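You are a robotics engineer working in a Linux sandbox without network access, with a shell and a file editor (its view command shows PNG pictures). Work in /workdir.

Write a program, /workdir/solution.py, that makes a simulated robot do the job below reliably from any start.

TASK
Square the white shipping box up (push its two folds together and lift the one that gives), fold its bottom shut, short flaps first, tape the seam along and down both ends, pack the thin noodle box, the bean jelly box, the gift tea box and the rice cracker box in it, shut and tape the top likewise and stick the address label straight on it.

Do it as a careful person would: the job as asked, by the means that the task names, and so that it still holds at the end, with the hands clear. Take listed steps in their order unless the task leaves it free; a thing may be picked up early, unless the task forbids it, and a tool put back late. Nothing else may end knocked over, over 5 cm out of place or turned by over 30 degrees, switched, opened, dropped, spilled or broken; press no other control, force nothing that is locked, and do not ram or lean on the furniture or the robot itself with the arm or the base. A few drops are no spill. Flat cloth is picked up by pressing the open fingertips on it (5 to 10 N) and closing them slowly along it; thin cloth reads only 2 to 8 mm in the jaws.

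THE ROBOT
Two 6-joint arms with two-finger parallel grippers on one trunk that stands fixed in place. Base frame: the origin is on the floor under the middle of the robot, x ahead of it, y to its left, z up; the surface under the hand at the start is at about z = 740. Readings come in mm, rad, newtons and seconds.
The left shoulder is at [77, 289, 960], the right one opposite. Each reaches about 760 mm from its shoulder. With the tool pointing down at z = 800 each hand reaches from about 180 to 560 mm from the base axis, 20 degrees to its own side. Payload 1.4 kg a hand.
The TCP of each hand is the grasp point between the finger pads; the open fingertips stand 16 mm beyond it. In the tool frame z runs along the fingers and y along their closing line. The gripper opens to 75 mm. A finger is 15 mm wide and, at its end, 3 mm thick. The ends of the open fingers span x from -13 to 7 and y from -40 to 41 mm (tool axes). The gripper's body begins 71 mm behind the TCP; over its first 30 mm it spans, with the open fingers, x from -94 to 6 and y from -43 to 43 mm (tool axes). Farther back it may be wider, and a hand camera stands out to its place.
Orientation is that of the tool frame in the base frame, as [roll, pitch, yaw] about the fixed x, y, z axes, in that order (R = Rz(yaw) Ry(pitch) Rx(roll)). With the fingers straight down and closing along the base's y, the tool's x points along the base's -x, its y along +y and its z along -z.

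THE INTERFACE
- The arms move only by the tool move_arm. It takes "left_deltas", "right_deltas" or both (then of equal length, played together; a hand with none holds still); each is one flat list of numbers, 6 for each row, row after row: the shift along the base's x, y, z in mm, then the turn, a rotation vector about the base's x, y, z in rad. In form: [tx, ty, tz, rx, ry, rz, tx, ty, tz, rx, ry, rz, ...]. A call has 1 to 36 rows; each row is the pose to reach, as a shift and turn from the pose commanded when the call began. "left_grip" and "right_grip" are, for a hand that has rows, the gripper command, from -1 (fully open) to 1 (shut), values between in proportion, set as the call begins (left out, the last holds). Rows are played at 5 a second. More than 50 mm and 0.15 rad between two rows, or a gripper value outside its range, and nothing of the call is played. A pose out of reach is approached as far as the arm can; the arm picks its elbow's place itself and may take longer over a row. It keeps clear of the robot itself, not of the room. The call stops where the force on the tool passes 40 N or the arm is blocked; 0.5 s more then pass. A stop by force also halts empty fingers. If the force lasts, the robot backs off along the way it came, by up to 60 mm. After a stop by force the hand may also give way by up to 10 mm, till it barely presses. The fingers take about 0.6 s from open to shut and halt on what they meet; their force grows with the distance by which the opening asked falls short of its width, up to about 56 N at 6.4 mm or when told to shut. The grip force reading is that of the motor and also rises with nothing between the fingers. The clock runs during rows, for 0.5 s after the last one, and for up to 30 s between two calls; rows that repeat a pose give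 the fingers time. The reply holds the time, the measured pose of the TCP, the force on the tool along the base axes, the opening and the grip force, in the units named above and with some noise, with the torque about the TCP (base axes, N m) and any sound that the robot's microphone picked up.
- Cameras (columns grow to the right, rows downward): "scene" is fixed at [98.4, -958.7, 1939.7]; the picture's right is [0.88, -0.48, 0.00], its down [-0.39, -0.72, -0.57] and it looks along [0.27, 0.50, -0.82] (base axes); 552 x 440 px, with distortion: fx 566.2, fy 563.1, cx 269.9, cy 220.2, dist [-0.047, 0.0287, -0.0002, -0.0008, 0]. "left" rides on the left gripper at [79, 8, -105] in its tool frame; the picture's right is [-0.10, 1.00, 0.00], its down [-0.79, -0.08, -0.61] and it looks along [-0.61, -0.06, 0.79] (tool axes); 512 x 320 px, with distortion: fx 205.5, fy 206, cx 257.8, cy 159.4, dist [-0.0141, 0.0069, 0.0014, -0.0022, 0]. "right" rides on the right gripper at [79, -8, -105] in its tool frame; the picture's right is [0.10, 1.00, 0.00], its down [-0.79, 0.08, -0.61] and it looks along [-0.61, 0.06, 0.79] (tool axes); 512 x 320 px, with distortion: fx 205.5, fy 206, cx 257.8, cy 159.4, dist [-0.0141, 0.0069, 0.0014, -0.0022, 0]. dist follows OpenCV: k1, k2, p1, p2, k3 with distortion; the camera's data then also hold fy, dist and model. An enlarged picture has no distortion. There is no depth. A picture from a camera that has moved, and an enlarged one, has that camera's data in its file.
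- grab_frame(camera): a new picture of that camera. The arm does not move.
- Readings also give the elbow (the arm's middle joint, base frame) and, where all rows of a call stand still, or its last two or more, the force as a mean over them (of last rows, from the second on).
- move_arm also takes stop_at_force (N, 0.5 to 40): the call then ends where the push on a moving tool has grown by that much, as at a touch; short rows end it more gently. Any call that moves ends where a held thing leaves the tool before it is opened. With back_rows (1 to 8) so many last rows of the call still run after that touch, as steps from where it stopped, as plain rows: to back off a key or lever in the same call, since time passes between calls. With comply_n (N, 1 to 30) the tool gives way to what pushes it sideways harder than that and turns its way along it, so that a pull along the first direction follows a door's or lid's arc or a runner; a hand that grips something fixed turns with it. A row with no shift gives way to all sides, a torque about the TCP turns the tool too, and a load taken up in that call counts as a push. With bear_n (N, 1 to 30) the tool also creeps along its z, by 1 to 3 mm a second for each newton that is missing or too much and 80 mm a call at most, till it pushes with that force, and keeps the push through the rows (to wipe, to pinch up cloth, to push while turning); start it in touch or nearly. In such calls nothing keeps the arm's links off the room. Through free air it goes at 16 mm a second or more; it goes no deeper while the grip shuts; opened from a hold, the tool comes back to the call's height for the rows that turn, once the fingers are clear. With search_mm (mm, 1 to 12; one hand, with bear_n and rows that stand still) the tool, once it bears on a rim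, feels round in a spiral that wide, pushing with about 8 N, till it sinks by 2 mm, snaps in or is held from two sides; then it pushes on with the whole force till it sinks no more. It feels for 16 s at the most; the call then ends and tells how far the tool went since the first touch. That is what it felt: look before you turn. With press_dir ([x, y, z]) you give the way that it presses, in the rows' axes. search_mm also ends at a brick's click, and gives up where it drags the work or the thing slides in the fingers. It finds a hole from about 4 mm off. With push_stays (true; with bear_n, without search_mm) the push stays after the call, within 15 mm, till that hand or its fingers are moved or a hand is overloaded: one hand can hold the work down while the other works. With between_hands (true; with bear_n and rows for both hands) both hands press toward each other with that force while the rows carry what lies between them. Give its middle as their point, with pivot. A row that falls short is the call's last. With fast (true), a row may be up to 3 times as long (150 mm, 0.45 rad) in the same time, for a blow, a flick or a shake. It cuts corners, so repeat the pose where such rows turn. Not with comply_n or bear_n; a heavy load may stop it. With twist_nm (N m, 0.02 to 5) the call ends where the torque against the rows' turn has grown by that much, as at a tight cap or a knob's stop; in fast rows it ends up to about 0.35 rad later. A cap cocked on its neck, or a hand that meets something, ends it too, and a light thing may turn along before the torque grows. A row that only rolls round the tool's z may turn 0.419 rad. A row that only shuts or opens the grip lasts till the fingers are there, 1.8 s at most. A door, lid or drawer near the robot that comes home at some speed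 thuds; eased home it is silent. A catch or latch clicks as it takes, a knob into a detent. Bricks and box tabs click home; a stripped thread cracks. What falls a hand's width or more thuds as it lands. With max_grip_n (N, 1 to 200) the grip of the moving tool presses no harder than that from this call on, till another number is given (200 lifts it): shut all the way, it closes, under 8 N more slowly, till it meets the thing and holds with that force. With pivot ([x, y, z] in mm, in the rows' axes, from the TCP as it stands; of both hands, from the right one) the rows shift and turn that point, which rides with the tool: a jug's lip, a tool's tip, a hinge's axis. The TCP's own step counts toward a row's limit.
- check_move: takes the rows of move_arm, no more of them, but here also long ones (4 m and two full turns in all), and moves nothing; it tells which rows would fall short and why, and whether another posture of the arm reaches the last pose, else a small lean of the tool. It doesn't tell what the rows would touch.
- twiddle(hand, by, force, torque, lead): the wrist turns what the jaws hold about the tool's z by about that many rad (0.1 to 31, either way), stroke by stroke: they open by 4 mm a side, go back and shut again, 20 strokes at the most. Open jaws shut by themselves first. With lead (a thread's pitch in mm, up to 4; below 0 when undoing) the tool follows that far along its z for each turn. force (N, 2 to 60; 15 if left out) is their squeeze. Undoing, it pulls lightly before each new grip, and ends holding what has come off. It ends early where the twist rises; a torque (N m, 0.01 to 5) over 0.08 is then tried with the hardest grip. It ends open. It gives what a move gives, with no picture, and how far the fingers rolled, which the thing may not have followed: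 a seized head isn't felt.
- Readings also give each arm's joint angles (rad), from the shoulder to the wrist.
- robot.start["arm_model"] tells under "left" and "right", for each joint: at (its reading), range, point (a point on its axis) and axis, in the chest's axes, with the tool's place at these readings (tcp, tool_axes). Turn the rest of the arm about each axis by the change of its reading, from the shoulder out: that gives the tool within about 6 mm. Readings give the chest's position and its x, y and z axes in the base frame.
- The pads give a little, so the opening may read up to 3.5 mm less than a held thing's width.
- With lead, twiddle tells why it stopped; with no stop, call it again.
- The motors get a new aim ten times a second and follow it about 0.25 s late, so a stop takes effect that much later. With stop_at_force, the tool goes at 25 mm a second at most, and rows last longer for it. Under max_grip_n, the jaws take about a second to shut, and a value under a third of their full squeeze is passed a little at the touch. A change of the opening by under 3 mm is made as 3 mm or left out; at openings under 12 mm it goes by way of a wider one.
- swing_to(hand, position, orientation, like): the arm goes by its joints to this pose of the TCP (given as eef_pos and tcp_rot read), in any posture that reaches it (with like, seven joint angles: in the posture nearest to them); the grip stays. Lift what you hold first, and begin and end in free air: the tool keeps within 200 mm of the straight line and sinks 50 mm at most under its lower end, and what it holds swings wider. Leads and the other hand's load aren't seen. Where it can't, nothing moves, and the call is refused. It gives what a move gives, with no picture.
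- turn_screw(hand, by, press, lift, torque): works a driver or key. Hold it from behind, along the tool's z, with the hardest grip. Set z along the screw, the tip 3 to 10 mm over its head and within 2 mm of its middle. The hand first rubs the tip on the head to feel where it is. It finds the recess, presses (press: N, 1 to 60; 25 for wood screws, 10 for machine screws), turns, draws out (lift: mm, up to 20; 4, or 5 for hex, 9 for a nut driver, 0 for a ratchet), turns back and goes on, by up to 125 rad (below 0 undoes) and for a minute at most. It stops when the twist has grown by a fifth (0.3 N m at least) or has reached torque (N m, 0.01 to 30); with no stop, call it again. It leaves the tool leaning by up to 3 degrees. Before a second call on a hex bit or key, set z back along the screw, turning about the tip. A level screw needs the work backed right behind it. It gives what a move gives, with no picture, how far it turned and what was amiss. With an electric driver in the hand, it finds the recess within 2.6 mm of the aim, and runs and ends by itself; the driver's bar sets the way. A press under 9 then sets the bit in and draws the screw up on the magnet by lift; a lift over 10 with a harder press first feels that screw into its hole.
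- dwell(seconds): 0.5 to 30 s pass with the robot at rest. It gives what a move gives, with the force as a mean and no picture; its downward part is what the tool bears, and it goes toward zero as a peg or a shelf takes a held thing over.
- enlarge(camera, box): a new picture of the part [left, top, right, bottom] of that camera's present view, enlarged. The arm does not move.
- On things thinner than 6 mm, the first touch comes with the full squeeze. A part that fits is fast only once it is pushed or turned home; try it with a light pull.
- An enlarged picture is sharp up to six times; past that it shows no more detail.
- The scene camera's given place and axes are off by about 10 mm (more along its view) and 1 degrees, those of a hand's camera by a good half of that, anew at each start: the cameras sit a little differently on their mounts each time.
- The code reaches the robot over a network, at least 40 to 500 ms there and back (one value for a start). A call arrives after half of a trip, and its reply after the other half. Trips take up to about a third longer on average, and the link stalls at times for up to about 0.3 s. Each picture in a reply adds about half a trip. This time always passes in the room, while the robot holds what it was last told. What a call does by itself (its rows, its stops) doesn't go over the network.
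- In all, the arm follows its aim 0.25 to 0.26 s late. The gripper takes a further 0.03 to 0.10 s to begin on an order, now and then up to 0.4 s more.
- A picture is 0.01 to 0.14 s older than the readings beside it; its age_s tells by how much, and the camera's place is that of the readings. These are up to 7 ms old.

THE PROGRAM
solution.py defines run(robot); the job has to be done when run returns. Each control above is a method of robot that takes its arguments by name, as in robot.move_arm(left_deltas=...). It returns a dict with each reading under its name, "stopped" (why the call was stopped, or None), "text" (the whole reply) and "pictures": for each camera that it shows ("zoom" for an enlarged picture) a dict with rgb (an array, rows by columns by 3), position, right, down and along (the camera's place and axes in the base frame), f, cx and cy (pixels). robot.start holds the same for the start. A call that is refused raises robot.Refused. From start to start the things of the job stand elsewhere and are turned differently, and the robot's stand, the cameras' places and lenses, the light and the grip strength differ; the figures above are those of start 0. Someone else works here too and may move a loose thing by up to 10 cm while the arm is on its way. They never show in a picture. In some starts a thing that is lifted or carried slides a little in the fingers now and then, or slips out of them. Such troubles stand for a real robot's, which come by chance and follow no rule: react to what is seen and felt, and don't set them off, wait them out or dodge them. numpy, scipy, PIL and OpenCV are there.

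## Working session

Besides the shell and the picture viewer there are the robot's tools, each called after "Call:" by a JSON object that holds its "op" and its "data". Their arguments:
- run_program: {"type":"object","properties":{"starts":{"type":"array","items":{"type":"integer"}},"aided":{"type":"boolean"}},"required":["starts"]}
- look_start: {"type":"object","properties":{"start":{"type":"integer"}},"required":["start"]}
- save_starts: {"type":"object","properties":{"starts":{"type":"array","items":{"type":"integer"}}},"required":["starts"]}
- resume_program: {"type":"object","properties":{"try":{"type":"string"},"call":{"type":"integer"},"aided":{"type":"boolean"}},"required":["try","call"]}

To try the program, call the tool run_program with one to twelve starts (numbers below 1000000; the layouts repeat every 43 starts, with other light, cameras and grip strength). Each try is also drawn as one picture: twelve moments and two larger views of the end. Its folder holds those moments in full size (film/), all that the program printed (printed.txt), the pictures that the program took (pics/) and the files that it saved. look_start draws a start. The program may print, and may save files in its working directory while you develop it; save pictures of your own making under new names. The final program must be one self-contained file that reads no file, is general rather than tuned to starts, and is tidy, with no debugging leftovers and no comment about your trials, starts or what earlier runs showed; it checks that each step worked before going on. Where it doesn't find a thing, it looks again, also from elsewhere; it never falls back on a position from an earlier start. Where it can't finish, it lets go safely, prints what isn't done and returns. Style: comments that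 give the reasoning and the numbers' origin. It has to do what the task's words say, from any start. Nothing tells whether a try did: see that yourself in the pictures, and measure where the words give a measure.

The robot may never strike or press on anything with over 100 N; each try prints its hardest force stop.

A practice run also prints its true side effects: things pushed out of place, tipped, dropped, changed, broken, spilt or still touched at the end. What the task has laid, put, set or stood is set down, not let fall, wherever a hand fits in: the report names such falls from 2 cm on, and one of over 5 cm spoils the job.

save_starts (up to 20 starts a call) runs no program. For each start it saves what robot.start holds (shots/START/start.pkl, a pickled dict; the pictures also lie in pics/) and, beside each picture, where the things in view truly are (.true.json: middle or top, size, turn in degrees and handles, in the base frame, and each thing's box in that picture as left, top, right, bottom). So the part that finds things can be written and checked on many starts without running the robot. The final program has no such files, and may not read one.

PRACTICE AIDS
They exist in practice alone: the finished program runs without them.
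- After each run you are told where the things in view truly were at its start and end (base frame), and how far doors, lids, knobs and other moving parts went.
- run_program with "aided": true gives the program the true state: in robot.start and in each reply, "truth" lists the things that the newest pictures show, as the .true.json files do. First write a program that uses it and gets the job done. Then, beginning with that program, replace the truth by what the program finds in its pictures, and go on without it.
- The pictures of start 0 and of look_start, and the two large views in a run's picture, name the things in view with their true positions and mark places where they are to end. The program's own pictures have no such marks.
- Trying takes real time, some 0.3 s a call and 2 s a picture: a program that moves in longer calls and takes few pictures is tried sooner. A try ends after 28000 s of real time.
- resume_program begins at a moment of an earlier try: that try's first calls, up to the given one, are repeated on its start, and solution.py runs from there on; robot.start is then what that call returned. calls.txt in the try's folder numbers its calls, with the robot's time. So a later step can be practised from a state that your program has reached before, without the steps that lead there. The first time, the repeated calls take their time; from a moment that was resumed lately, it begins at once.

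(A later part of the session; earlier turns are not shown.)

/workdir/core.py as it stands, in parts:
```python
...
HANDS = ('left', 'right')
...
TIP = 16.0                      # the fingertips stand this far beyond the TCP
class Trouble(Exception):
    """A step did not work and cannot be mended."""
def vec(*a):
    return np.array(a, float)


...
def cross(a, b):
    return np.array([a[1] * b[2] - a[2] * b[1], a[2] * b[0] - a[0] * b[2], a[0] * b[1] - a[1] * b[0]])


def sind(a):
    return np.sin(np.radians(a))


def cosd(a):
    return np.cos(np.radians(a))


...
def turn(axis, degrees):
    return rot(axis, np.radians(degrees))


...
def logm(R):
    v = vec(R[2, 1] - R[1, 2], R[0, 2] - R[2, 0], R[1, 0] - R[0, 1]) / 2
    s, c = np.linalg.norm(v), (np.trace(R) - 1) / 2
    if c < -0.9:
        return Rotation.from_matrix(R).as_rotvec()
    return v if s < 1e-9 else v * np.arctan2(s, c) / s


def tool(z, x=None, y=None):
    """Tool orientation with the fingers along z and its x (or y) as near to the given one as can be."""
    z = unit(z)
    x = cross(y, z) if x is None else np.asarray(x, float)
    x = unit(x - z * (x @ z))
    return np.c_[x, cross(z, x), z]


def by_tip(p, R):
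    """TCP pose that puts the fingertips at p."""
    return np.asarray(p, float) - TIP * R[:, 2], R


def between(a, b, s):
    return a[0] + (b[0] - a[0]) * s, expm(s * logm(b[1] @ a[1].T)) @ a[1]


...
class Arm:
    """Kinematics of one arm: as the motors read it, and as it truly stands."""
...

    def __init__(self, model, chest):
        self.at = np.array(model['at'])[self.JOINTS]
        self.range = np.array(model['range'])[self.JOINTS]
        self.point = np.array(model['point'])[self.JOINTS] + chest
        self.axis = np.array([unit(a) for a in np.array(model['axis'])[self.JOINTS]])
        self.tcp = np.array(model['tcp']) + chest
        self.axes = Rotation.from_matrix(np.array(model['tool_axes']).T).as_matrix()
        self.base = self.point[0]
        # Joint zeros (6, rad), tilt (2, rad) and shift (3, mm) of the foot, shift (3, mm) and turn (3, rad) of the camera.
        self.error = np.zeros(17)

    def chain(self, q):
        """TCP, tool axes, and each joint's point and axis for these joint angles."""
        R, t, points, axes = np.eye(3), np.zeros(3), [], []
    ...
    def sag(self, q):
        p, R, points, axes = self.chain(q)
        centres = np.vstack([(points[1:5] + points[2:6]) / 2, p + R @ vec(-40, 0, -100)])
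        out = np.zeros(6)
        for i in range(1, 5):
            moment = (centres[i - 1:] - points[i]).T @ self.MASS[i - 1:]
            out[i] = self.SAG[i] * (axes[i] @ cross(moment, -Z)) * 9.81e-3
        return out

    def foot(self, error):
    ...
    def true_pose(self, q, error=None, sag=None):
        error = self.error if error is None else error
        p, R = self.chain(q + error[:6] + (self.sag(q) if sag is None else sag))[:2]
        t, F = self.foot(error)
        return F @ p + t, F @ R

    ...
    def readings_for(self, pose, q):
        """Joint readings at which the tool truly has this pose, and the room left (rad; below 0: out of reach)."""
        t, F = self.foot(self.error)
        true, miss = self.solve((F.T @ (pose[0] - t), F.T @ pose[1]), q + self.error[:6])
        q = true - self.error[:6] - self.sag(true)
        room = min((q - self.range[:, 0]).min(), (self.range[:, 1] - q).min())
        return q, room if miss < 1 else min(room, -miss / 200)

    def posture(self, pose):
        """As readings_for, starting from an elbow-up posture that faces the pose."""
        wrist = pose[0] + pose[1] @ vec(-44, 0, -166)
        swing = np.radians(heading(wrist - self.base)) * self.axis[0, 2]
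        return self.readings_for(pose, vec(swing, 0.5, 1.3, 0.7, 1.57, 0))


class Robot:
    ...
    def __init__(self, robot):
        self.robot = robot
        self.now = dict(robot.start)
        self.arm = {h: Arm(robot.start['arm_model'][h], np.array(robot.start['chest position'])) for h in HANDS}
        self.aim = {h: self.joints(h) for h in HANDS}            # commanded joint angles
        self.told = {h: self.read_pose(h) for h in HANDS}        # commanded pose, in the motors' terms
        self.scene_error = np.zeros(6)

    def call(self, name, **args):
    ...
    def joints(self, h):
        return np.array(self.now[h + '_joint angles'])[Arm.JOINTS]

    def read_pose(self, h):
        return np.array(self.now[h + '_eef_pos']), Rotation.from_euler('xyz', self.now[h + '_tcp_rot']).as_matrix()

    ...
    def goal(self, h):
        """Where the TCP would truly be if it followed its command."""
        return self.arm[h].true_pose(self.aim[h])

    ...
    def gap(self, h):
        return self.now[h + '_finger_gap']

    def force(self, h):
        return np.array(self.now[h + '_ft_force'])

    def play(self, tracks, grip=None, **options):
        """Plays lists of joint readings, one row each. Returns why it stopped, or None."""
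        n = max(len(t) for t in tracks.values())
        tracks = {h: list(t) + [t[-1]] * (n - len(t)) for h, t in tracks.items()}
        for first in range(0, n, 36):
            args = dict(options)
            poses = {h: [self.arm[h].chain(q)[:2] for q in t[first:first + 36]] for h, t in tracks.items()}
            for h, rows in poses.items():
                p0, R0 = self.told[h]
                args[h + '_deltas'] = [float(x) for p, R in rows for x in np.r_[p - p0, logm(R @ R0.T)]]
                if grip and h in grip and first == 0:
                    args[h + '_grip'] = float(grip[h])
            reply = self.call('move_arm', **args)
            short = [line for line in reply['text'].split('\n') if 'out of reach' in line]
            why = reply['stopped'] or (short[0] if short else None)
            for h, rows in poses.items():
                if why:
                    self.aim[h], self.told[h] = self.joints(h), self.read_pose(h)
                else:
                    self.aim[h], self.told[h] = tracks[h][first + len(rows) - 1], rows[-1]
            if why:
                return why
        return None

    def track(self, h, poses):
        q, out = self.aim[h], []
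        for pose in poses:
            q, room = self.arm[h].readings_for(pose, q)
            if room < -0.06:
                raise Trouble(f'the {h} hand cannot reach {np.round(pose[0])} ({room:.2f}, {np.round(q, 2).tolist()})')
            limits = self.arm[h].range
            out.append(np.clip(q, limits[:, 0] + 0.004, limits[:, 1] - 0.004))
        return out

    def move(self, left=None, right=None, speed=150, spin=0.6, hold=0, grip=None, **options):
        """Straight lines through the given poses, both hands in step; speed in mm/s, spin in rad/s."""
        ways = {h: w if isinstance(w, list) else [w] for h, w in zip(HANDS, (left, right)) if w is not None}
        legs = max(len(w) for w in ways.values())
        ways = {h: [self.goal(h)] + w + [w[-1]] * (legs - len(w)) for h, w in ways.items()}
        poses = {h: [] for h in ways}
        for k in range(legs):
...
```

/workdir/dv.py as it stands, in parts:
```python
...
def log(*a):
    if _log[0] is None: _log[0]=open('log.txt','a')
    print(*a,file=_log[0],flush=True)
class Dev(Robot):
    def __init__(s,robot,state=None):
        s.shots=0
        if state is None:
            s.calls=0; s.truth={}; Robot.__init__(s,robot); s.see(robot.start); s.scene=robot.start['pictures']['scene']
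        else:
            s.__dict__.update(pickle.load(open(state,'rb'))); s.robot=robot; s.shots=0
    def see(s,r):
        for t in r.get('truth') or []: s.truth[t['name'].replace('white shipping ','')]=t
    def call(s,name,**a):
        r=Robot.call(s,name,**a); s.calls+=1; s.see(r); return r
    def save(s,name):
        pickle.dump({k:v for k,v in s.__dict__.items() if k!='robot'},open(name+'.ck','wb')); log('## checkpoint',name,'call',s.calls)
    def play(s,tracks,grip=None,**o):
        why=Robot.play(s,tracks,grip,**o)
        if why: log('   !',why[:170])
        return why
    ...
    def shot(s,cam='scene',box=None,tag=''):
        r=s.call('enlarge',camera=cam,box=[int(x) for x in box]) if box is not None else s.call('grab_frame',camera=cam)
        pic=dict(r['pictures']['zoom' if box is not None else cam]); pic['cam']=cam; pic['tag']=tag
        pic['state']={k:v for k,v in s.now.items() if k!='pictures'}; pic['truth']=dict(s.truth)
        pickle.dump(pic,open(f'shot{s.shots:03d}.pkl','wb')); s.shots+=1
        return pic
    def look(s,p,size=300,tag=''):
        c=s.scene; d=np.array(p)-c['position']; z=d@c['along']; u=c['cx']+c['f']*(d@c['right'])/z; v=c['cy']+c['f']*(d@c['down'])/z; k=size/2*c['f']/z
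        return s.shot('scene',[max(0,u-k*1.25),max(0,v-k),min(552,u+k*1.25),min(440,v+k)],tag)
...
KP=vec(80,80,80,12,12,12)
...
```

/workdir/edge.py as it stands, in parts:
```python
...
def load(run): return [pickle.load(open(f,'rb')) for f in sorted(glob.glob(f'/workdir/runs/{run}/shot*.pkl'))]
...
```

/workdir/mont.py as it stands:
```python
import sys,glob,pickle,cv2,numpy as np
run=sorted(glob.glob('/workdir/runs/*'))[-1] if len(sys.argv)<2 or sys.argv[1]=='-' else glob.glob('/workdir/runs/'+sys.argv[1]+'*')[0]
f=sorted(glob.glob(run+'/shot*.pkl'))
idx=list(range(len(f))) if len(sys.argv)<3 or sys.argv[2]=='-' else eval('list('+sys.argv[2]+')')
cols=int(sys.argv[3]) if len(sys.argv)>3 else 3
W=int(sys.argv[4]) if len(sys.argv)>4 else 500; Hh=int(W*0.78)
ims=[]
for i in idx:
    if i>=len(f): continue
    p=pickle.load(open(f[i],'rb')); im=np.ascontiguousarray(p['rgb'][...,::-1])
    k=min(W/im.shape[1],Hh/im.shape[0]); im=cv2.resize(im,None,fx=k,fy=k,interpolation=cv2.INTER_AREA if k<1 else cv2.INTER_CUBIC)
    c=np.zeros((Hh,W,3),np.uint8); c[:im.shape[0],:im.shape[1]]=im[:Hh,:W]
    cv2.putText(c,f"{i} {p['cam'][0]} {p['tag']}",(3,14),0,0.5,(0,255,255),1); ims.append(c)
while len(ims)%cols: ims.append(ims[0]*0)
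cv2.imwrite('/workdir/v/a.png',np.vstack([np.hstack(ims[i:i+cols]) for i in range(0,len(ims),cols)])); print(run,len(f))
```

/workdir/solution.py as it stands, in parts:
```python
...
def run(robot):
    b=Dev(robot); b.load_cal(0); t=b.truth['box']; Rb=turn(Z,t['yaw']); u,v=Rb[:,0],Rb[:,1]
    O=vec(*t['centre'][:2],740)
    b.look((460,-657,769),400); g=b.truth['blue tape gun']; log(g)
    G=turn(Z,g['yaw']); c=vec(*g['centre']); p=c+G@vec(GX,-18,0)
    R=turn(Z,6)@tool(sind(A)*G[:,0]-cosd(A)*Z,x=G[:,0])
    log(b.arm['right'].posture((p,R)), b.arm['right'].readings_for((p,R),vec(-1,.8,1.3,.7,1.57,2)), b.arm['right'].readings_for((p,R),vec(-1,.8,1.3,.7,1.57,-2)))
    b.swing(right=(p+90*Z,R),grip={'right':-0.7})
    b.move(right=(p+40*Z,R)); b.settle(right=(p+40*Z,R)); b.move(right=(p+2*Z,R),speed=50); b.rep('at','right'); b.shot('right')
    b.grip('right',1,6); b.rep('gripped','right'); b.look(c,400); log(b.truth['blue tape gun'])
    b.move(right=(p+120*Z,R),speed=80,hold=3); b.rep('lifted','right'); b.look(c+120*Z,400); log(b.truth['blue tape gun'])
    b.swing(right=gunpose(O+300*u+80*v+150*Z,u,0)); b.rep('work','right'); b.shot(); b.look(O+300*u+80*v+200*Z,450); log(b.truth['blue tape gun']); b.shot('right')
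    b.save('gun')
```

Call:
{"op": "run_program", "data": {"starts": [0], "aided": true}}

```text
start 0: the program crashed; ended at 0 s after 1 calls; force stops 0; side effects: none; picture: runs/012_start0/film.png
truly, at the start (base frame, mm): white shipping box middle [407.0, -203.0, 742.0], turned -99.0 degrees; thin noodle box middle [559.0, 148.0, 754.0], turned -15.0 degrees; white shipping box inside top [363.0, -196.0, 828.0], turned -99.0 degrees; bean jelly box middle [393.0, -26.0, 755.0], turned -8.0 degrees; gift tea box middle [407.0, 55.0, 760.0], turned -1.0 degrees; rice cracker box middle [396.0, 154.0, 760.0], turned -90.0 degrees; address label middle [597.0, -10.0, 815.0], turned -67.0 degrees; white shipping box left bottom flap middle [324.0, -154.0, 749.0], turned to 0.0 degrees (shut 90.0, open 0.0); white shipping box front bottom flap middle [315.0, -188.0, 742.0], turned to 0.0 degrees (shut 90.0, open 0.0); white shipping box left wall middle [413.0, -168.0, 749.0], turned to 2.0 degrees (shut 90.0, open 0.0); white shipping box back bottom flap middle [287.0, -355.0, 752.0], turned to 0.0 degrees (shut 90.0, open 0.0); white shipping box back wall middle [380.0, -371.0, 752.0], turned to 178.0 degrees (shut 90.0, open 0.0); white shipping box left top flap middle [502.0, -183.0, 749.0], turned to 0.0 degrees (shut 90.0, open 0.0); white shipping box front top flap middle [500.0, -218.0, 742.0], turned to 0.0 degrees (shut 90.0, open 0.0); white shipping box right bottom flap middle [285.0, -391.0, 745.0], turned to -0.0 degrees (shut 90.0, open 0.0); white shipping box right wall middle [374.0, -405.0, 745.0], turned to 2.0 degrees (shut 90.0, open 0.0)
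truly, at the end (base frame, mm): white shipping box middle [407.0, -203.0, 742.0], turned -99.0 degrees; thin noodle box middle [559.0, 148.0, 754.0], turned -15.0 degrees; white shipping box inside top [363.0, -196.0, 828.0], turned -99.0 degrees; bean jelly box middle [393.0, -26.0, 755.0], turned -8.0 degrees; gift tea box middle [407.0, 55.0, 760.0], turned -1.0 degrees; rice cracker box middle [396.0, 154.0, 760.0], turned -90.0 degrees; address label middle [597.0, -10.0, 815.0], turned -67.0 degrees; white shipping box left bottom flap middle [324.0, -154.0, 749.0], turned to 0.0 degrees (shut 90.0, open 0.0); white shipping box front bottom flap middle [315.0, -188.0, 742.0], turned to 0.0 degrees (shut 90.0, open 0.0); white shipping box left wall middle [413.0, -168.0, 749.0], turned to 2.0 degrees (shut 90.0, open 0.0); white shipping box back bottom flap middle [287.0, -355.0, 752.0], turned to 0.0 degrees (shut 90.0, open 0.0); white shipping box back wall middle [380.0, -371.0, 752.0], turned to 178.0 degrees (shut 90.0, open 0.0); white shipping box left top flap middle [502.0, -183.0, 749.0], turned to 0.0 degrees (shut 90.0, open 0.0); white shipping box front top flap middle [500.0, -218.0, 742.0], turned to 0.0 degrees (shut 90.0, open 0.0); white shipping box right bottom flap middle [285.0, -391.0, 745.0], turned to -0.0 degrees (shut 90.0, open 0.0); white shipping box right wall middle [374.0, -405.0, 745.0], turned to 2.0 degrees (shut 90.0, open 0.0)
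truly, parts that move: white shipping box left bottom flap turns from 90 (shut) to 0 (open) degrees: 0 at the start, 0 to 0 on the way, 0 at the end; white shipping box front bottom flap turns from 90 (shut) to 0 (open) degrees: 0 at the start, 0 to 0 on the way, 0 at the end; white shipping box left wall turns from 90 (shut) to 0 (open) degrees: 2 at the start, 2 to 2 on the way, 2 at the end; white shipping box back bottom flap turns from 90 (shut) to 0 (open) degrees: 0 at the start, 0 to 0 on the way, 0 at the end; white shipping box back wall turns from 90 (shut) to 0 (open) degrees: 178 at the start, 178 to 178 on the way, 178 at the end; white shipping box left top flap turns from 90 (shut) to 0 (open) degrees: 0 at the start, 0 to 0 on the way, 0 at the end; white shipping box front top flap turns from 90 (shut) to 0 (open) degrees: 0 at the start, 0 to 0 on the way, 0 at the end; white shipping box right bottom flap turns from 90 (shut) to 0 (open) degrees: -0 at the start, -0 to -0 on the way, -0 at the end
Traceback (most recent call last):
  File "solution.py", line 11, in run
    b.look((460,-657,769),400); g=b.truth['blue tape gun']; log(g)
                                  ~~~~~~~^^^^^^^^^^^^^^^^^
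KeyError: 'blue tape gun'
```

```bash
cd /workdir && cat $(ls -d runs/* | tail -1)/log.txt | cut -c1-330; python3 mont.py - - 3 520
```

```text
/workdir/runs/012_start0 1cat: runs/012_start0/log.txt: No such file or directory
```

```bash
cd /workdir && python3 -c "
import pickle
p=pickle.load(open('runs/012_start0/shot000.pkl','rb')); print([t['name'] for t in p['state']['truth']])
"; grep -l "tape gun" -r runs --include=*.txt --include=*.json | head; grep -h "tape gun" -r runs --include=log.txt | head -3 | cut -c1-400; grep -n "enlarge\|look" runs/00[3-7]_start0/solution.py | head
```

```text
['white shipping box', 'thin noodle box', 'white shipping box inside', 'bean jelly box', 'gift tea box', 'rice cracker box', 'address label', 'white shipping box left bottom flap', 'white shipping box front bottom flap', 'white shipping box left wall', 'white shipping box back bottom flap', 'white shipping box back wall', 'white shipping box left top flap', 'white shipping box front top flap', 'white shipping box right bottom flap', 'white shipping box right wall']
runs/003_start0/printed.txt
runs/012_start0/printed.txt
runs/004_start0/log.txt
{'name': 'blue tape gun', 'centre': [460.0, -657.0, 769.0], 'size': [307.0, 125.0, 58.0], 'yaw': 2.0, 'tilt': 0, 'foot_top_z': [740.0, 798.0], 'handles': [[367.0, -678.0, 769.0]]}
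runs/004_start0/solution.py:7:    b.shot('left'); b.look([400,-200,1020],300)
runs/005_start0/solution.py:9:    b.look([590,-640,770],120)
runs/007_start0/solution.py:9:    b.shot('scene'); b.look(O+206*u,420)
```

```bash
cd /workdir && cat runs/004_start0/solution.py | head -30; cat runs/003_start0/solution.py | head -20; grep -n "tape gun" runs/003_start0/printed.txt | cut -c1-200
```

```text
import sys; sys.path.insert(0,'/workdir')
from dev import *
def run(robot):
    b=Bot(robot)
    # gripper seen from the side by the other hand
    b.jgo(left=([400,120,950],frame([0,-1,-0.3],[-1,0,0])),right=([400,-200,950],DOWN))
    b.shot('left'); b.look([400,-200,1020],300)
    b.shot('right')
    b.jgo(left=([330,150,980],DOWN),right=([430,-620,900],Rz(-30)@Ry(-10)@DOWN))
    b.shot('right'); b.shot('right',[170,60,350,200])
    b.go(right=([520,-640,850],Rz(0)@Ry(-5)@DOWN))
    b.shot('right'); b.shot('right',[170,60,350,200])
    b.go(right=([520,-560,850],Rz(-70)@Ry(-5)@DOWN))
    b.shot('right'); b.shot('right',[170,100,350,240])
    b.p(b.truth.get('blue tape gun'))
import numpy as np, cv2, os, time
def run(robot):
    print(os.getcwd(), os.listdir('.'), __file__)
    try:
        import kin; print('import ok')
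    except Exception as e: print(e)
    print([x for x in dir(robot) if not x.startswith('_')])
    t=time.time()
    rows=[]
    for i in range(1,13): rows+=[-2*i,-35*i,2*i,0,0,-0.03*i]
    r=robot.move_arm(right_deltas=rows)
    print(time.time()-t,r['text'],list(r.keys()),list(r['pictures']))
    t=time.time()
    r=robot.grab_frame(camera='right')
    print(time.time()-t,r['text'],list(r.keys()),list(r['pictures']))
    print(r.get('truth'))
    t=time.time()
    r=robot.dwell(seconds=10)
    print(time.time()-t,r['text'])
    r=robot.check_move(right_deltas=[100,0,0,0,0,0,400,0,0,0,0,0])
26:[{'name': 'white shipping box', 'centre': [407.0, -203.0, 742.0], 'size': [240.0, 101.0, 4.0], 'yaw': -99.0, 'tilt': 0, 'foot_top_z': [740.0, 743.0]}, {'name': 'thin noodle box', 'centre': [559.0, 
48:{'stopped': None, 'text': 'right hand would fall short: row 1, 2 (row 1: joint 4 at its end (1 is at the shoulder); short by 94.0 mm and 0.0 rad; no clear posture reaches the last pose from here)',
```

```bash
cd /workdir && python3 - <<'EOF'
s=open('solution.py').read()
s=s.replace("b.look((460,-657,769),400); g=b.truth['blue tape gun']; log(g)","g=dict(centre=[460,-657,769],yaw=2)")
s=s.replace("log(b.truth['blue tape gun'])","log(b.truth.get('blue tape gun'))")
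open('solution.py','w').write(s)
EOF
```

```text
(no output)
```

Call:
{"op": "run_program", "data": {"starts": [0], "aided": true}}

```text
start 0: the program ran to its end; ended at 21 s after 13 calls; force stops 0; side effects: gift gun is still touched; picture: runs/013_start0/film.png
truly, at the start (base frame, mm): white shipping box middle [407.0, -203.0, 742.0], turned -99.0 degrees; thin noodle box middle [559.0, 148.0, 754.0], turned -15.0 degrees; white shipping box inside top [363.0, -196.0, 828.0], turned -99.0 degrees; bean jelly box middle [393.0, -26.0, 755.0], turned -8.0 degrees; gift tea box middle [407.0, 55.0, 760.0], turned -1.0 degrees; rice cracker box middle [396.0, 154.0, 760.0], turned -90.0 degrees; address label middle [597.0, -10.0, 815.0], turned -67.0 degrees; white shipping box left bottom flap middle [324.0, -154.0, 749.0], turned to 0.0 degrees (shut 90.0, open 0.0); white shipping box front bottom flap middle [315.0, -188.0, 742.0], turned to 0.0 degrees (shut 90.0, open 0.0); white shipping box left wall middle [413.0, -168.0, 749.0], turned to 2.0 degrees (shut 90.0, open 0.0); white shipping box back bottom flap middle [287.0, -355.0, 752.0], turned to 0.0 degrees (shut 90.0, open 0.0); white shipping box back wall middle [380.0, -371.0, 752.0], turned to 178.0 degrees (shut 90.0, open 0.0); white shipping box left top flap middle [502.0, -183.0, 749.0], turned to 0.0 degrees (shut 90.0, open 0.0); white shipping box front top flap middle [500.0, -218.0, 742.0], turned to 0.0 degrees (shut 90.0, open 0.0); white shipping box right bottom flap middle [285.0, -391.0, 745.0], turned to -0.0 degrees (shut 90.0, open 0.0); white shipping box right wall middle [374.0, -405.0, 745.0], turned to 2.0 degrees (shut 90.0, open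 0.0)
truly, at the end (base frame, mm): white shipping box middle [407.0, -203.0, 742.0], turned -99.0 degrees; thin noodle box middle [559.0, 148.0, 754.0], turned -15.0 degrees; white shipping box inside top [363.0, -196.0, 828.0], turned -99.0 degrees; bean jelly box middle [393.0, -26.0, 755.0], turned -8.0 degrees; gift tea box middle [407.0, 55.0, 760.0], turned -1.0 degrees; rice cracker box middle [396.0, 154.0, 760.0], turned -90.0 degrees; address label middle [597.0, -10.0, 815.0], turned -67.0 degrees; blue tape gun middle [417.0, -556.0, 995.0], turned 139.0 degrees; white shipping box right wall middle [374.0, -405.0, 745.0], turned to 2.0 degrees (shut 90.0, open 0.0); white shipping box back top flap middle [472.0, -386.0, 752.0], turned to 0.0 degrees (shut 90.0, open 0.0); white shipping box left bottom flap middle [324.0, -154.0, 749.0], turned to 0.0 degrees (shut 90.0, open 0.0); white shipping box back wall middle [380.0, -371.0, 752.0], turned to 178.0 degrees (shut 90.0, open 0.0); white shipping box right bottom flap middle [285.0, -391.0, 745.0], turned to -0.0 degrees (shut 90.0, open 0.0); white shipping box left wall middle [413.0, -168.0, 749.0], turned to 2.0 degrees (shut 90.0, open 0.0); white shipping box front bottom flap middle [315.0, -188.0, 742.0], turned to 0.0 degrees (shut 90.0, open 0.0); white shipping box back bottom flap middle [287.0, -355.0, 752.0], turned to 0.0 degrees (shut 90.0, open 0.0)
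truly, parts that move: white shipping box left bottom flap turns from 90 (shut) to 0 (open) degrees: 0 at the start, 0 to 0 on the way, 0 at the end; white shipping box front bottom flap turns from 90 (shut) to 0 (open) degrees: 0 at the start, 0 to 0 on the way, 0 at the end; white shipping box left wall turns from 90 (shut) to 0 (open) degrees: 2 at the start, 2 to 2 on the way, 2 at the end; white shipping box back bottom flap turns from 90 (shut) to 0 (open) degrees: 0 at the start, 0 to 0 on the way, 0 at the end; white shipping box back wall turns from 90 (shut) to 0 (open) degrees: 178 at the start, 178 to 178 on the way, 178 at the end; white shipping box left top flap turns from 90 (shut) to 0 (open) degrees: 0 at the start, 0 to 0 on the way, 0 at the end; white shipping box front top flap turns from 90 (shut) to 0 (open) degrees: 0 at the start, 0 to 0 on the way, 0 at the end; white shipping box right bottom flap turns from 90 (shut) to 0 (open) degrees: -0 at the start, -0 to -0 on the way, -0 at the end
```

```bash
cd /workdir && cat $(ls -d runs/* | tail -1)/log.txt | cut -c1-330; python3 mont.py - - 3 520
```

```text
(array([-1. ,  0.9,  1.4,  0.6,  1.3,  2. ]), np.float64(0.033293276558618246)) (array([-1. ,  0.9,  1.4,  0.6,  1.3,  2. ]), np.float64(0.033290327619656335)) (array([-1. ,  0.7,  1.9,  0.4,  1.3, -2.3]), -1.9332739124583542)
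at t=8.6 r tip=[ 408.3 -678.6  758.8] e=[ 0.8 -2.3  3. ] er=[-0.3 -0.1 -0. ] F=[ 2.  -1.2  0.9] g=64.0
gripped t=11.2 r tip=[ 407.4 -678.   756.6] e=[-0.1 -1.8  0.8] er=[-0.2 -0.2 -0.1] F=[0.2 0.8 0.1] g=21.7
{'name': 'blue tape gun', 'centre': [457.0, -652.0, 769.0], 'size': [307.0, 125.0, 58.0], 'yaw': 8.0, 'tilt': 0, 'foot_top_z': [740.0, 798.0], 'handles': [[367.0, -682.0, 769.0]]}
lifted t=14.4 r tip=[ 394.9 -670.1  846.9] e=[-11.5   5.6 -26.6] er=[ 1.7  4.4 -0.2] F=[-0.8 -0.5 -6. ] g=21.7
{'name': 'blue tape gun', 'centre': [443.0, -645.0, 853.0], 'size': [307.0, 125.0, 58.0], 'yaw': 8.0, 'tilt': 5, 'foot_top_z': [811.0, 896.0], 'handles': [[353.0, -675.0, 859.0]]}
work t=19.9 r tip=[ 440.  -543.8 1049.3] e=[ -8.4   2.3 -33.7] er=[ 4.8  5.2 -1.5] F=[ 2.8 -2.8 -2.9] g=21.7
{'name': 'blue tape gun', 'centre': [417.0, -556.0, 995.0], 'size': [307.0, 125.0, 58.0], 'yaw': 139.0, 'tilt': 83, 'foot_top_z': [835.0, 1154.0], 'handles': [[429.0, -547.0, 1089.0]]}
## checkpoint gun call 13
/workdir/runs/013_start0 6
```

View /workdir/v/a.png

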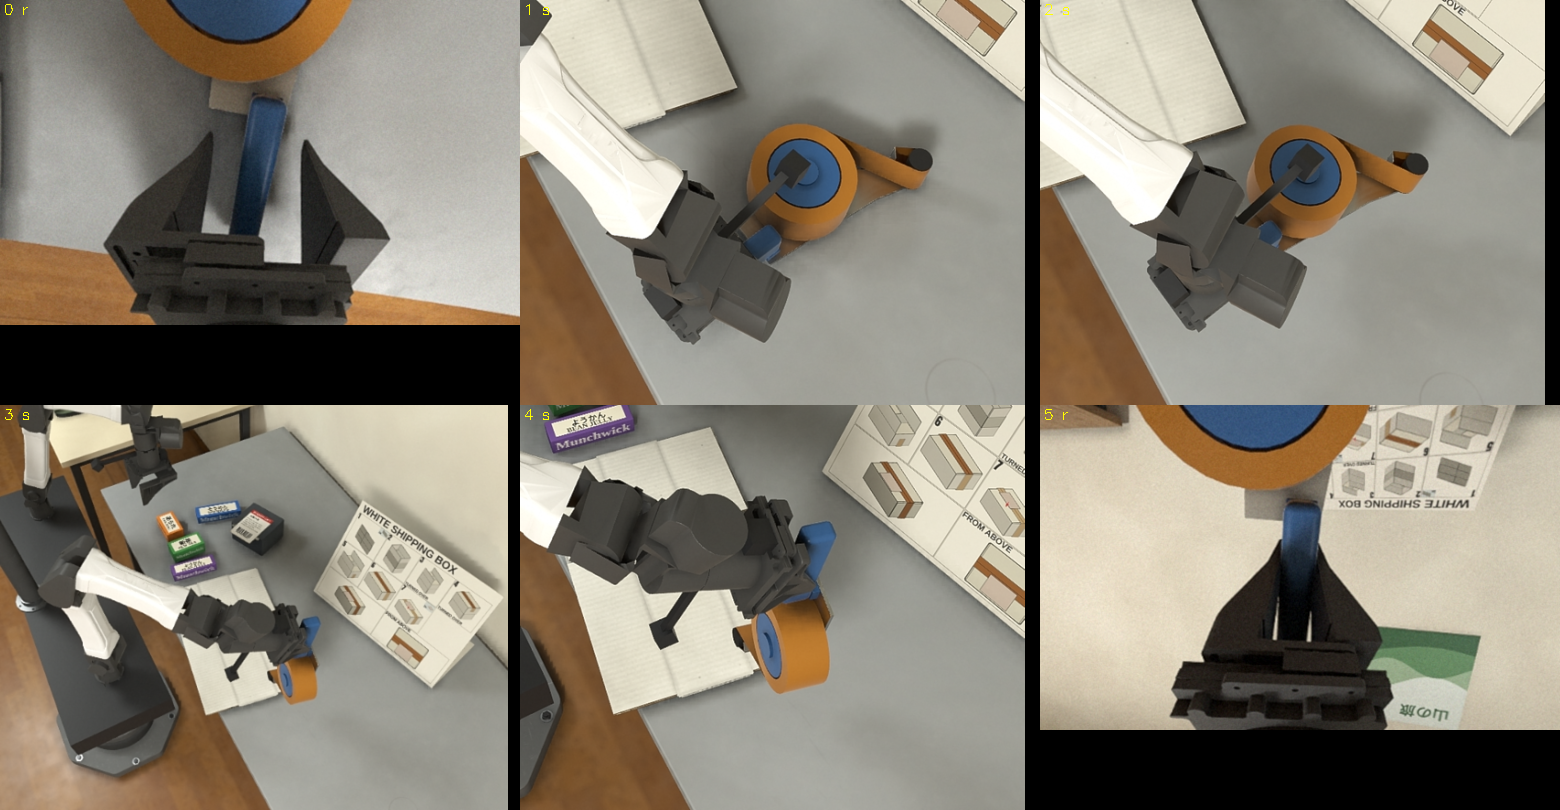

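```bash
cd /workdir && python3 - <<'EOF'
import pickle,sys
sys.path.insert(0,'/workdir')
from dv import *
np.set_printoptions(precision=3)
d=pickle.load(open('runs/013_start0/gun.ck','rb'))
arm=d['arm']['right']; q=np.array(d['now']['right_joint angles'])[Arm.JOINTS]; e=d['aim']['right']-q
p,R,P,A=arm.chain(q)
print('err',e,'torque',e*KP)
gx=cosd(18)*X+sind(18)*Z
for d_ in (60,80,100):
    com=p+R@(gx*d_+vec(0,-20,0))
    print(d_,np.cross(A,com-P)@Z/1000*5.5)
print(d['now']['right_ft_force'],d['now']['right_ft_torque'])
for i in (2,4,5):
    s=pickle.load(open(f'runs/013_start0/shot00{i}.pkl','rb'))['state']
    print(s['right_ft_force'],s['right_ft_torque'],s['right_finger_force'])
EOF
```

```text
err [ 0.004 -0.026 -0.023 -0.069 -0.023 -0.01 ] torque [ 0.283 -2.105 -1.811 -0.826 -0.273 -0.123]
60 [ 0.    -2.29  -2.392 -1.01  -0.141 -0.076]
80 [ 0.    -2.279 -2.381 -0.999 -0.14  -0.071]
100 [ 0.    -2.268 -2.37  -0.988 -0.14  -0.066]
[2.8, -2.8, -2.9] [0.09, -0.01, -0.05]
[-0.8, -0.5, -6.0] [-0.16, 0.24, 0.0] 56.1
[2.8, -2.8, -2.9] [0.09, -0.01, -0.05] 55.4
[2.8, -2.8, -2.9] [0.09, -0.01, -0.05] 55.4
```

```bash
cd /workdir && cp core.py core_old.py && python3 - <<'EOF'
s=open('core.py').read()
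s=s.replace("""    def __init__(self, model, chest):
""","""    STIFF = vec(80, 80, 80, 12, 12, 12)                 # N m per rad by which a joint lags its command

    def __init__(self, model, chest):
""")
s=s.replace("""        self.error = np.zeros(17)
""","""        self.error = np.zeros(17)
        self.load = (0.0, np.zeros(3))                  # weight (N) and centre (tool axes) of what the hand holds
        self.works_at = TIP * Z                         # the point (tool axes) with which the hand pushes
""")
s=s.replace("""            out[i] = self.SAG[i] * (axes[i] @ cross(moment, -Z)) * 9.81e-3
        return out
""","""            moment += (p + R @ self.load[1] - points[i]) * self.load[0] / 9.81
            out[i] = self.SAG[i] * (axes[i] @ cross(moment, -Z)) * 9.81e-3
        return out

    def command(self, q, push):
        \"\"\"The pose to command so that the soft joints stand at q while they bear the load and push with this force.\"\"\"
        p, R, points, axes = self.chain(q)
        torque = (np.cross(axes, p + R @ self.works_at - points) @ push
                  + np.cross(axes, p + R @ self.load[1] - points) @ Z * self.load[0]) / 1000
        return self.chain(np.clip(q + torque / self.STIFF, self.range[:, 0] + 0.004, self.range[:, 1] - 0.004))[:2]
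""")
a=s.index("    def play(self, tracks"); 
s=s[:a]+'''    def play(self, tracks, grip=None, **options):
        """Plays rows of (joint readings, push). Returns why it stopped, or None."""
        n = max(len(t) for t in tracks.values())
        tracks = {h: list(t) + [t[-1]] * (n - len(t)) for h, t in tracks.items()}
        for first in range(0, n, 36):
            args = dict(options)
            poses = {h: [self.arm[h].command(*row) for row in t[first:first + 36]] for h, t in tracks.items()}
            for h, rows in poses.items():
                p0, R0 = self.told[h]
                args[h + '_deltas'] = [float(x) for p, R in rows for x in np.r_[p - p0, logm(R @ R0.T)]]
                if grip and h in grip and first == 0:
                    args[h + '_grip'] = float(grip[h])
            reply = self.call('move_arm', **args)
            short = [line for line in reply['text'].split('\\n') if 'out of reach' in line]
            why = reply['stopped'] or (short[0] if short else None)
            for h, rows in poses.items():
                if why:
                    self.aim[h], self.push[h], self.told[h] = self.joints(h), np.zeros(3), self.read_pose(h)
                else:
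                    (self.aim[h], self.push[h]), self.told[h] = tracks[h][first + len(rows) - 1], rows[-1]
            if why:
                return why
        return None

    def reach(self, h, pose, q):
        q, room = self.arm[h].readings_for(pose, q)
        if room < -0.06:
            raise Trouble(f'the {h} hand cannot reach {np.round(pose[0])} ({room:.2f}, {np.round(q, 2).tolist()})')
        return np.clip(q, self.arm[h].range[:, 0] + 0.004, self.arm[h].range[:, 1] - 0.004)

    def move(self, left=None, right=None, speed=150, spin=0.6, hold=0, grip=None, **options):
        """Straight lines through poses (place, axes and, if given, a push in N), both hands in step.

        speed is in mm/s and spin in rad/s; a push changes by 12 N a second at most."""
        ways = {h: w if isinstance(w, list) else [w] for h, w in zip(HANDS, (left, right)) if w is not None}
        legs = max(len(w) for w in ways.values())
        for h, w in ways.items():
            w = [(*pose, np.zeros(3))[:3] for pose in w]
            ways[h] = [(*self.goal(h), self.push[h])] + w + [w[-1]] * (legs - len(w))
        tracks = {h: [(self.aim[h], self.push[h])] for h in ways}
        for k in range(legs):
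            time = max(max(np.linalg.norm(w[k + 1][0] - w[k][0]) / speed + np.linalg.norm(w[k + 1][2] - w[k][2]) / 12,
                           np.linalg.norm(logm(w[k + 1][1] @ w[k][1].T)) / spin) for w in ways.values())
            n = max(1, int(np.ceil(time * 5 - 0.05)))               # five rows a second
            for h, w in ways.items():
                for s in np.arange(1, n + 1) / n:
                    q = self.reach(h, between(w[k], w[k + 1], s), tracks[h][-1][0])
                    tracks[h].append((q, w[k][2] + (w[k + 1][2] - w[k][2]) * s))
        return self.play({h: t[1:] + t[-1:] * hold for h, t in tracks.items()}, grip, **options)

    def swing(self, left=None, right=None, speed=220, spin=0.7, grip=None):
        """Goes to a pose by the joints, which gets round the wrist's limits."""
        tracks = {}
        for h, pose in zip(HANDS, (left, right)):
            if pose is None:
                continue
            arm, start, n = self.arm[h], self.aim[h], 4
            end, room = arm.posture(pose)
            if room < 0:
                raise Trouble(f'the {h} hand cannot reach {np.round(pose[0])} ({room:.2f}, {np.round(end, 2).tolist()})')
            while True:
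                rows = [arm.chain(start + (end - start) * i / n)[:2] for i in range(n + 1)]
                load = 5 * max(max(np.linalg.norm(a[0] - b[0]) / speed, np.linalg.norm(logm(a[1] @ b[1].T)) / spin)
                               for a, b in zip(rows, rows[1:]))
                if load <= 1:
                    break
                n = int(n * load) + 1
            tracks[h] = [(start + (end - start) * (i + 1) / n, np.zeros(3)) for i in range(n)]
        return self.play(tracks, grip)

    def settle(self, left=None, right=None, within=1.2, tries=3):
        """In free air: makes up for the joints' friction, which leaves the tool some mm short of its command."""
        want = {h: self.reach(h, p, self.aim[h]) for h, p in zip(HANDS, (left, right)) if p is not None}
        for _ in range(tries):
            tracks = {h: [(self.aim[h] + np.clip(q - self.joints(h), -0.03, 0.03), np.zeros(3))] for h, q in want.items()
                      if np.linalg.norm(self.arm[h].true_pose(q)[0] - self.pose(h)[0]) > within}
            if not tracks:
                break
            self.play(tracks)

    def grip(self, h, value, rows=4, **options):
        return self.play({h: [(self.aim[h], self.push[h])] * rows}, {h: value}, **options)
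'''
s=s.replace("""        self.scene_error = np.zeros(6)
""","""        self.push = {h: np.zeros(3) for h in HANDS}              # commanded push
        self.scene_error = np.zeros(6)
""")
open('core.py','w').write(s)
s=open('dv.py').read()
s=s.replace("s.robot=robot; s.shots=0\n","""s.robot=robot; s.shots=0
            s.__dict__.setdefault('push',{h:np.zeros(3) for h in HANDS})
            for a in s.arm.values(): a.__dict__.setdefault('load',(0.,np.zeros(3))); a.__dict__.setdefault('works_at',TIP*Z)
""")
s=s[:s.index("KP=vec")]
open('dv.py','w').write(s)
EOF
cat > solution.py <<'EOF'
import sys; sys.path.insert(0,'/workdir')
from dv import *
A=18; GX=-53
GT=np.c_[vec(cosd(A),0,sind(A)),vec(0,-1,0),vec(sind(A),0,-cosd(A))]   # gun axes in tool axes
ROLLER=GT@vec(141.5-GX,-32.5,0)
def gunpose(c,s,lean,F=np.zeros(3)):
    gx=-cosd(lean)*Z-sind(lean)*s; gz=cross(-Z,s); gy=cross(gz,gx)
    R=np.c_[gx,gy,gz]@GT.T
    return c-R@ROLLER,R,F
def run(robot):
    b=Dev(robot,'/workdir/runs/013_start0/gun.ck'); t=b.truth['box']; Rb=turn(Z,t['yaw']); u,v=Rb[:,0],Rb[:,1]
    O=vec(*t['centre'][:2],740); a=b.arm['right']; a.load=(4.7,GT@vec(80,15,0)); a.works_at=ROLLER
    def rep(tag,look=True):
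        p,R=b.pose('right'); d=Rb.T@(p+R@ROLLER-O); log(tag,'roller',d,'F',b.force('right'),b.now['right_ft_torque'],'g',b.gap('right'),[l for l in b.now['text'].split('\n') if 'sound' in l.lower() or 'hear' in l.lower()])
        if look: b.look(p+R@ROLLER+30*u,260,tag)
    RL=tool(sind(30)*u+0.3*v-cosd(30)*Z,-u)
    b.swing(left=by_tip(O-100*u+70*v+100*Z,RL),grip={'left':1})
    b.move(left=(*by_tip(O-100*u+70*v+9*Z,RL),-8*Z),right=gunpose(O+270*u+20*v+60*Z,u,0)); b.rep('pin'); rep('above')
    b.move(right=gunpose(O+270*u+20*v+26*Z,u,0),speed=30); rep('touch')
    b.move(right=gunpose(O+270*u+20*v+25*Z,u,0,-6*Z),speed=30); rep('press')
    b.move(right=gunpose(O+200*u+20*v+25*Z,u,0,-6*Z),speed=40); rep('70')
    b.move(right=gunpose(O+100*u+20*v+25*Z,u,0,-6*Z),speed=40); rep('170'); b.save('laid')
    for lean in (25,45,55,65):
        b.move(right=gunpose(O+100*u+20*v+25*Z,u,lean,-6*Z),speed=80); rep(f'lean{lean}'); b.rep('','right')
    b.move(right=gunpose(O+70*u+20*v+60*Z,u,60),speed=40); rep('off')
    b.move(right=gunpose(O+20*u+20*v+150*Z,u,0),speed=80); rep('away'); b.shot(); b.look(O+180*u,260)
EOF
sed -i 's/^def gunpose(c,s,lean,F/def gunpose(c,s,lean,F/' solution.py; python3 -c "
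import sys; sys.path.insert(0,'.')
from solution import *
print(np.linalg.det(GT), ROLLER)"
```

```text
0.9999999999999999 [185.   32.5  60.1]
```

Call:
{"op": "resume_program", "data": {"try": "013_start0", "call": 13, "aided": true}}

```text
start 0: the program ran to its end; ended at 54 s after 25 calls; force stops 0; side effects: gift carton left top is still touched; gift gun is still touched; picture: runs/014_start0/film.png
truly, at the start (base frame, mm): white shipping box middle [407.0, -203.0, 742.0], turned -99.0 degrees; thin noodle box middle [559.0, 148.0, 754.0], turned -15.0 degrees; white shipping box inside top [363.0, -196.0, 828.0], turned -99.0 degrees; bean jelly box middle [393.0, -26.0, 755.0], turned -8.0 degrees; gift tea box middle [407.0, 55.0, 760.0], turned -1.0 degrees; rice cracker box middle [396.0, 154.0, 760.0], turned -90.0 degrees; address label middle [597.0, -10.0, 815.0], turned -67.0 degrees; white shipping box left bottom flap middle [324.0, -154.0, 749.0], turned to 0.0 degrees (shut 90.0, open 0.0); white shipping box front bottom flap middle [315.0, -188.0, 742.0], turned to 0.0 degrees (shut 90.0, open 0.0); white shipping box left wall middle [413.0, -168.0, 749.0], turned to 2.0 degrees (shut 90.0, open 0.0); white shipping box back bottom flap middle [287.0, -355.0, 752.0], turned to 0.0 degrees (shut 90.0, open 0.0); white shipping box back wall middle [380.0, -371.0, 752.0], turned to 178.0 degrees (shut 90.0, open 0.0); white shipping box left top flap middle [502.0, -183.0, 749.0], turned to 0.0 degrees (shut 90.0, open 0.0); white shipping box front top flap middle [500.0, -218.0, 742.0], turned to 0.0 degrees (shut 90.0, open 0.0); white shipping box right bottom flap middle [285.0, -391.0, 745.0], turned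 to -0.0 degrees (shut 90.0, open 0.0); white shipping box right wall middle [374.0, -405.0, 745.0], turned to 2.0 degrees (shut 90.0, open 0.0)
truly, at the end (base frame, mm): white shipping box middle [416.0, -205.0, 742.0], turned -103.0 degrees; thin noodle box middle [559.0, 148.0, 754.0], turned -15.0 degrees; white shipping box inside top [372.0, -195.0, 829.0], turned -103.0 degrees; bean jelly box middle [393.0, -26.0, 755.0], turned -8.0 degrees; gift tea box middle [407.0, 55.0, 760.0], turned -1.0 degrees; rice cracker box middle [396.0, 154.0, 760.0], turned -90.0 degrees; address label middle [597.0, -10.0, 815.0], turned -67.0 degrees; blue tape gun middle [412.0, -273.0, 1031.0], turned 160.0 degrees; white shipping box left top flap middle [511.0, -191.0, 748.0], turned to 0.2 degrees (shut 90.0, open 0.0); white shipping box left wall middle [424.0, -171.0, 749.0], turned to 2.0 degrees (shut 90.0, open 0.0); white shipping box front top flap middle [507.0, -227.0, 742.0], turned to 0.0 degrees (shut 90.0, open 0.0); white shipping box left bottom flap middle [336.0, -151.0, 749.0], turned to 0.0 degrees (shut 90.0, open 0.0); label feeder middle [621.0, 1.0, 777.0], turned -67.0 degrees; white shipping box front bottom flap middle [324.0, -184.0, 742.0], turned to 0.0 degrees (shut 90.0, open 0.0); white shipping box back wall middle [377.0, -371.0, 752.0], turned to 178.0 degrees (shut 90.0, open 0.0); white shipping box back top flap middle [469.0, -392.0, 752.0], turned to 0.0 degrees (shut 90.0, open 0.0)
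truly, parts that move: white shipping box left bottom flap turns from 90 (shut) to 0 (open) degrees: 0 at the start, 0 to 0 on the way, 0 at the end; white shipping box front bottom flap turns from 90 (shut) to 0 (open) degrees: 0 at the start, 0 to 0 on the way, 0 at the end; white shipping box left wall turns from 90 (shut) to 0 (open) degrees: 2 at the start, 2 to 2 on the way, 2 at the end; white shipping box back bottom flap turns from 90 (shut) to 0 (open) degrees: 0 at the start, 0 to 0 on the way, 0 at the end; white shipping box back wall turns from 90 (shut) to 0 (open) degrees: 178 at the start, 178 to 178 on the way, 178 at the end; white shipping box left top flap turns from 90 (shut) to 0 (open) degrees: 0 at the start, 0 to 0.2 on the way, 0.2 at the end; white shipping box front top flap turns from 90 (shut) to 0 (open) degrees: 0 at the start, 0 to 0.1 on the way, 0 at the end; white shipping box right bottom flap turns from 90 (shut) to 0 (open) degrees: -0 at the start, -0 to -0 on the way, -0 at the end
```

```bash
cd /workdir && cat $(ls -d runs/* | tail -1)/log.txt | cut -c1-230; python3 mont.py - - 4 400
```

```text
pin t=26.8 l tip=[477.3 -97.9 744.7] e=[-13.6  16.3  -3.6] er=[3.5 3.8 0.7] F=[ 1.   0.1 13.4] g=0.0
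pin t=26.8 r tip=[ 394.5 -506.9  987.8] e=[ 0.1  0.2 -1.5] er=[ 0.6  0.4 -0. ] F=[ 2.3 -2.  -2.7] g=21.7
above roller [267.9  18.2  58.7] F [ 2.3 -2.  -2.7] [0.17, 0.03, 0.0] g 21.7 []
touch roller [271.1  22.1  30.1] F [-0.3 -0.6 -1.3] [0.14, 0.07, -0.04] g 21.7 []
press roller [271.9  21.2  28.5] F [-0.6 -1.1  5.5] [0.4, 0.3, -0.02] g 21.7 []
70 roller [208.8  23.9  28.1] F [-0.3 -1.6  2. ] [0.21, 0.2, 0.08] g 21.7 []
170 roller [105.3  24.3  27.1] F [ 0.1 -1.4 -1.3] [0.01, -0.08, 0.08] g 21.7 []
## checkpoint laid call 24
lean25 roller [103.8  25.   28.8] F [-0.7  1.3  4.2] [0.44, 0.06, -0.1] g 21.7 []
 t=39.3 r tip=[ 410.4 -418.5  927.8] e=[ 1.4 -3.   4.7] er=[-0.6 -0.9 -0.3] F=[-0.7  1.3  4.2] g=21.7
lean45 roller [104.8  26.1  33.2] F [-2.2  3.4  4.3] [0.28, 0.34, -0.02] g 21.7 []
 t=41.4 r tip=[ 404.9 -462.7  891.3] e=[ 3.3 -0.8 14.6] er=[-2.9 -2.9  1.4] F=[-2.2  3.4  4.3] g=21.7
lean55 roller [108.   31.6  51.7] F [-2.6  1.7 15.5] [0.93, 0.58, 0.11] g 22.0 []
 t=43.0 r tip=[ 406.6 -483.9  883.1] e=[ 7.6 -5.5 34.6] er=[-3.6 -5.7  2. ] F=[-2.6  1.7 15.5] g=22.0
lean65 roller [119.  42.  69.] F [-2.1 -2.7 23. ] [1.48, 0.83, 0.04] g 22.4 []
 t=44.7 r tip=[ 407.7 -510.9  863.1] e=[ 10.5 -20.2  46.1] er=[-1.7 -5.3 -1.1] F=[-2.1 -2.7 23. ] g=22.4
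off roller [73.1 25.6 69.4] F [ 0.4 -1.4 -3.7] [0.0, -0.07, -0.06] g 21.7 []
away roller [ 17.5  21.6 152.4] F [-1.6 -3.1 -5.9] [0.11, -0.1, 0.07] g 21.7 []
/workdir/runs/014_start0 13
```

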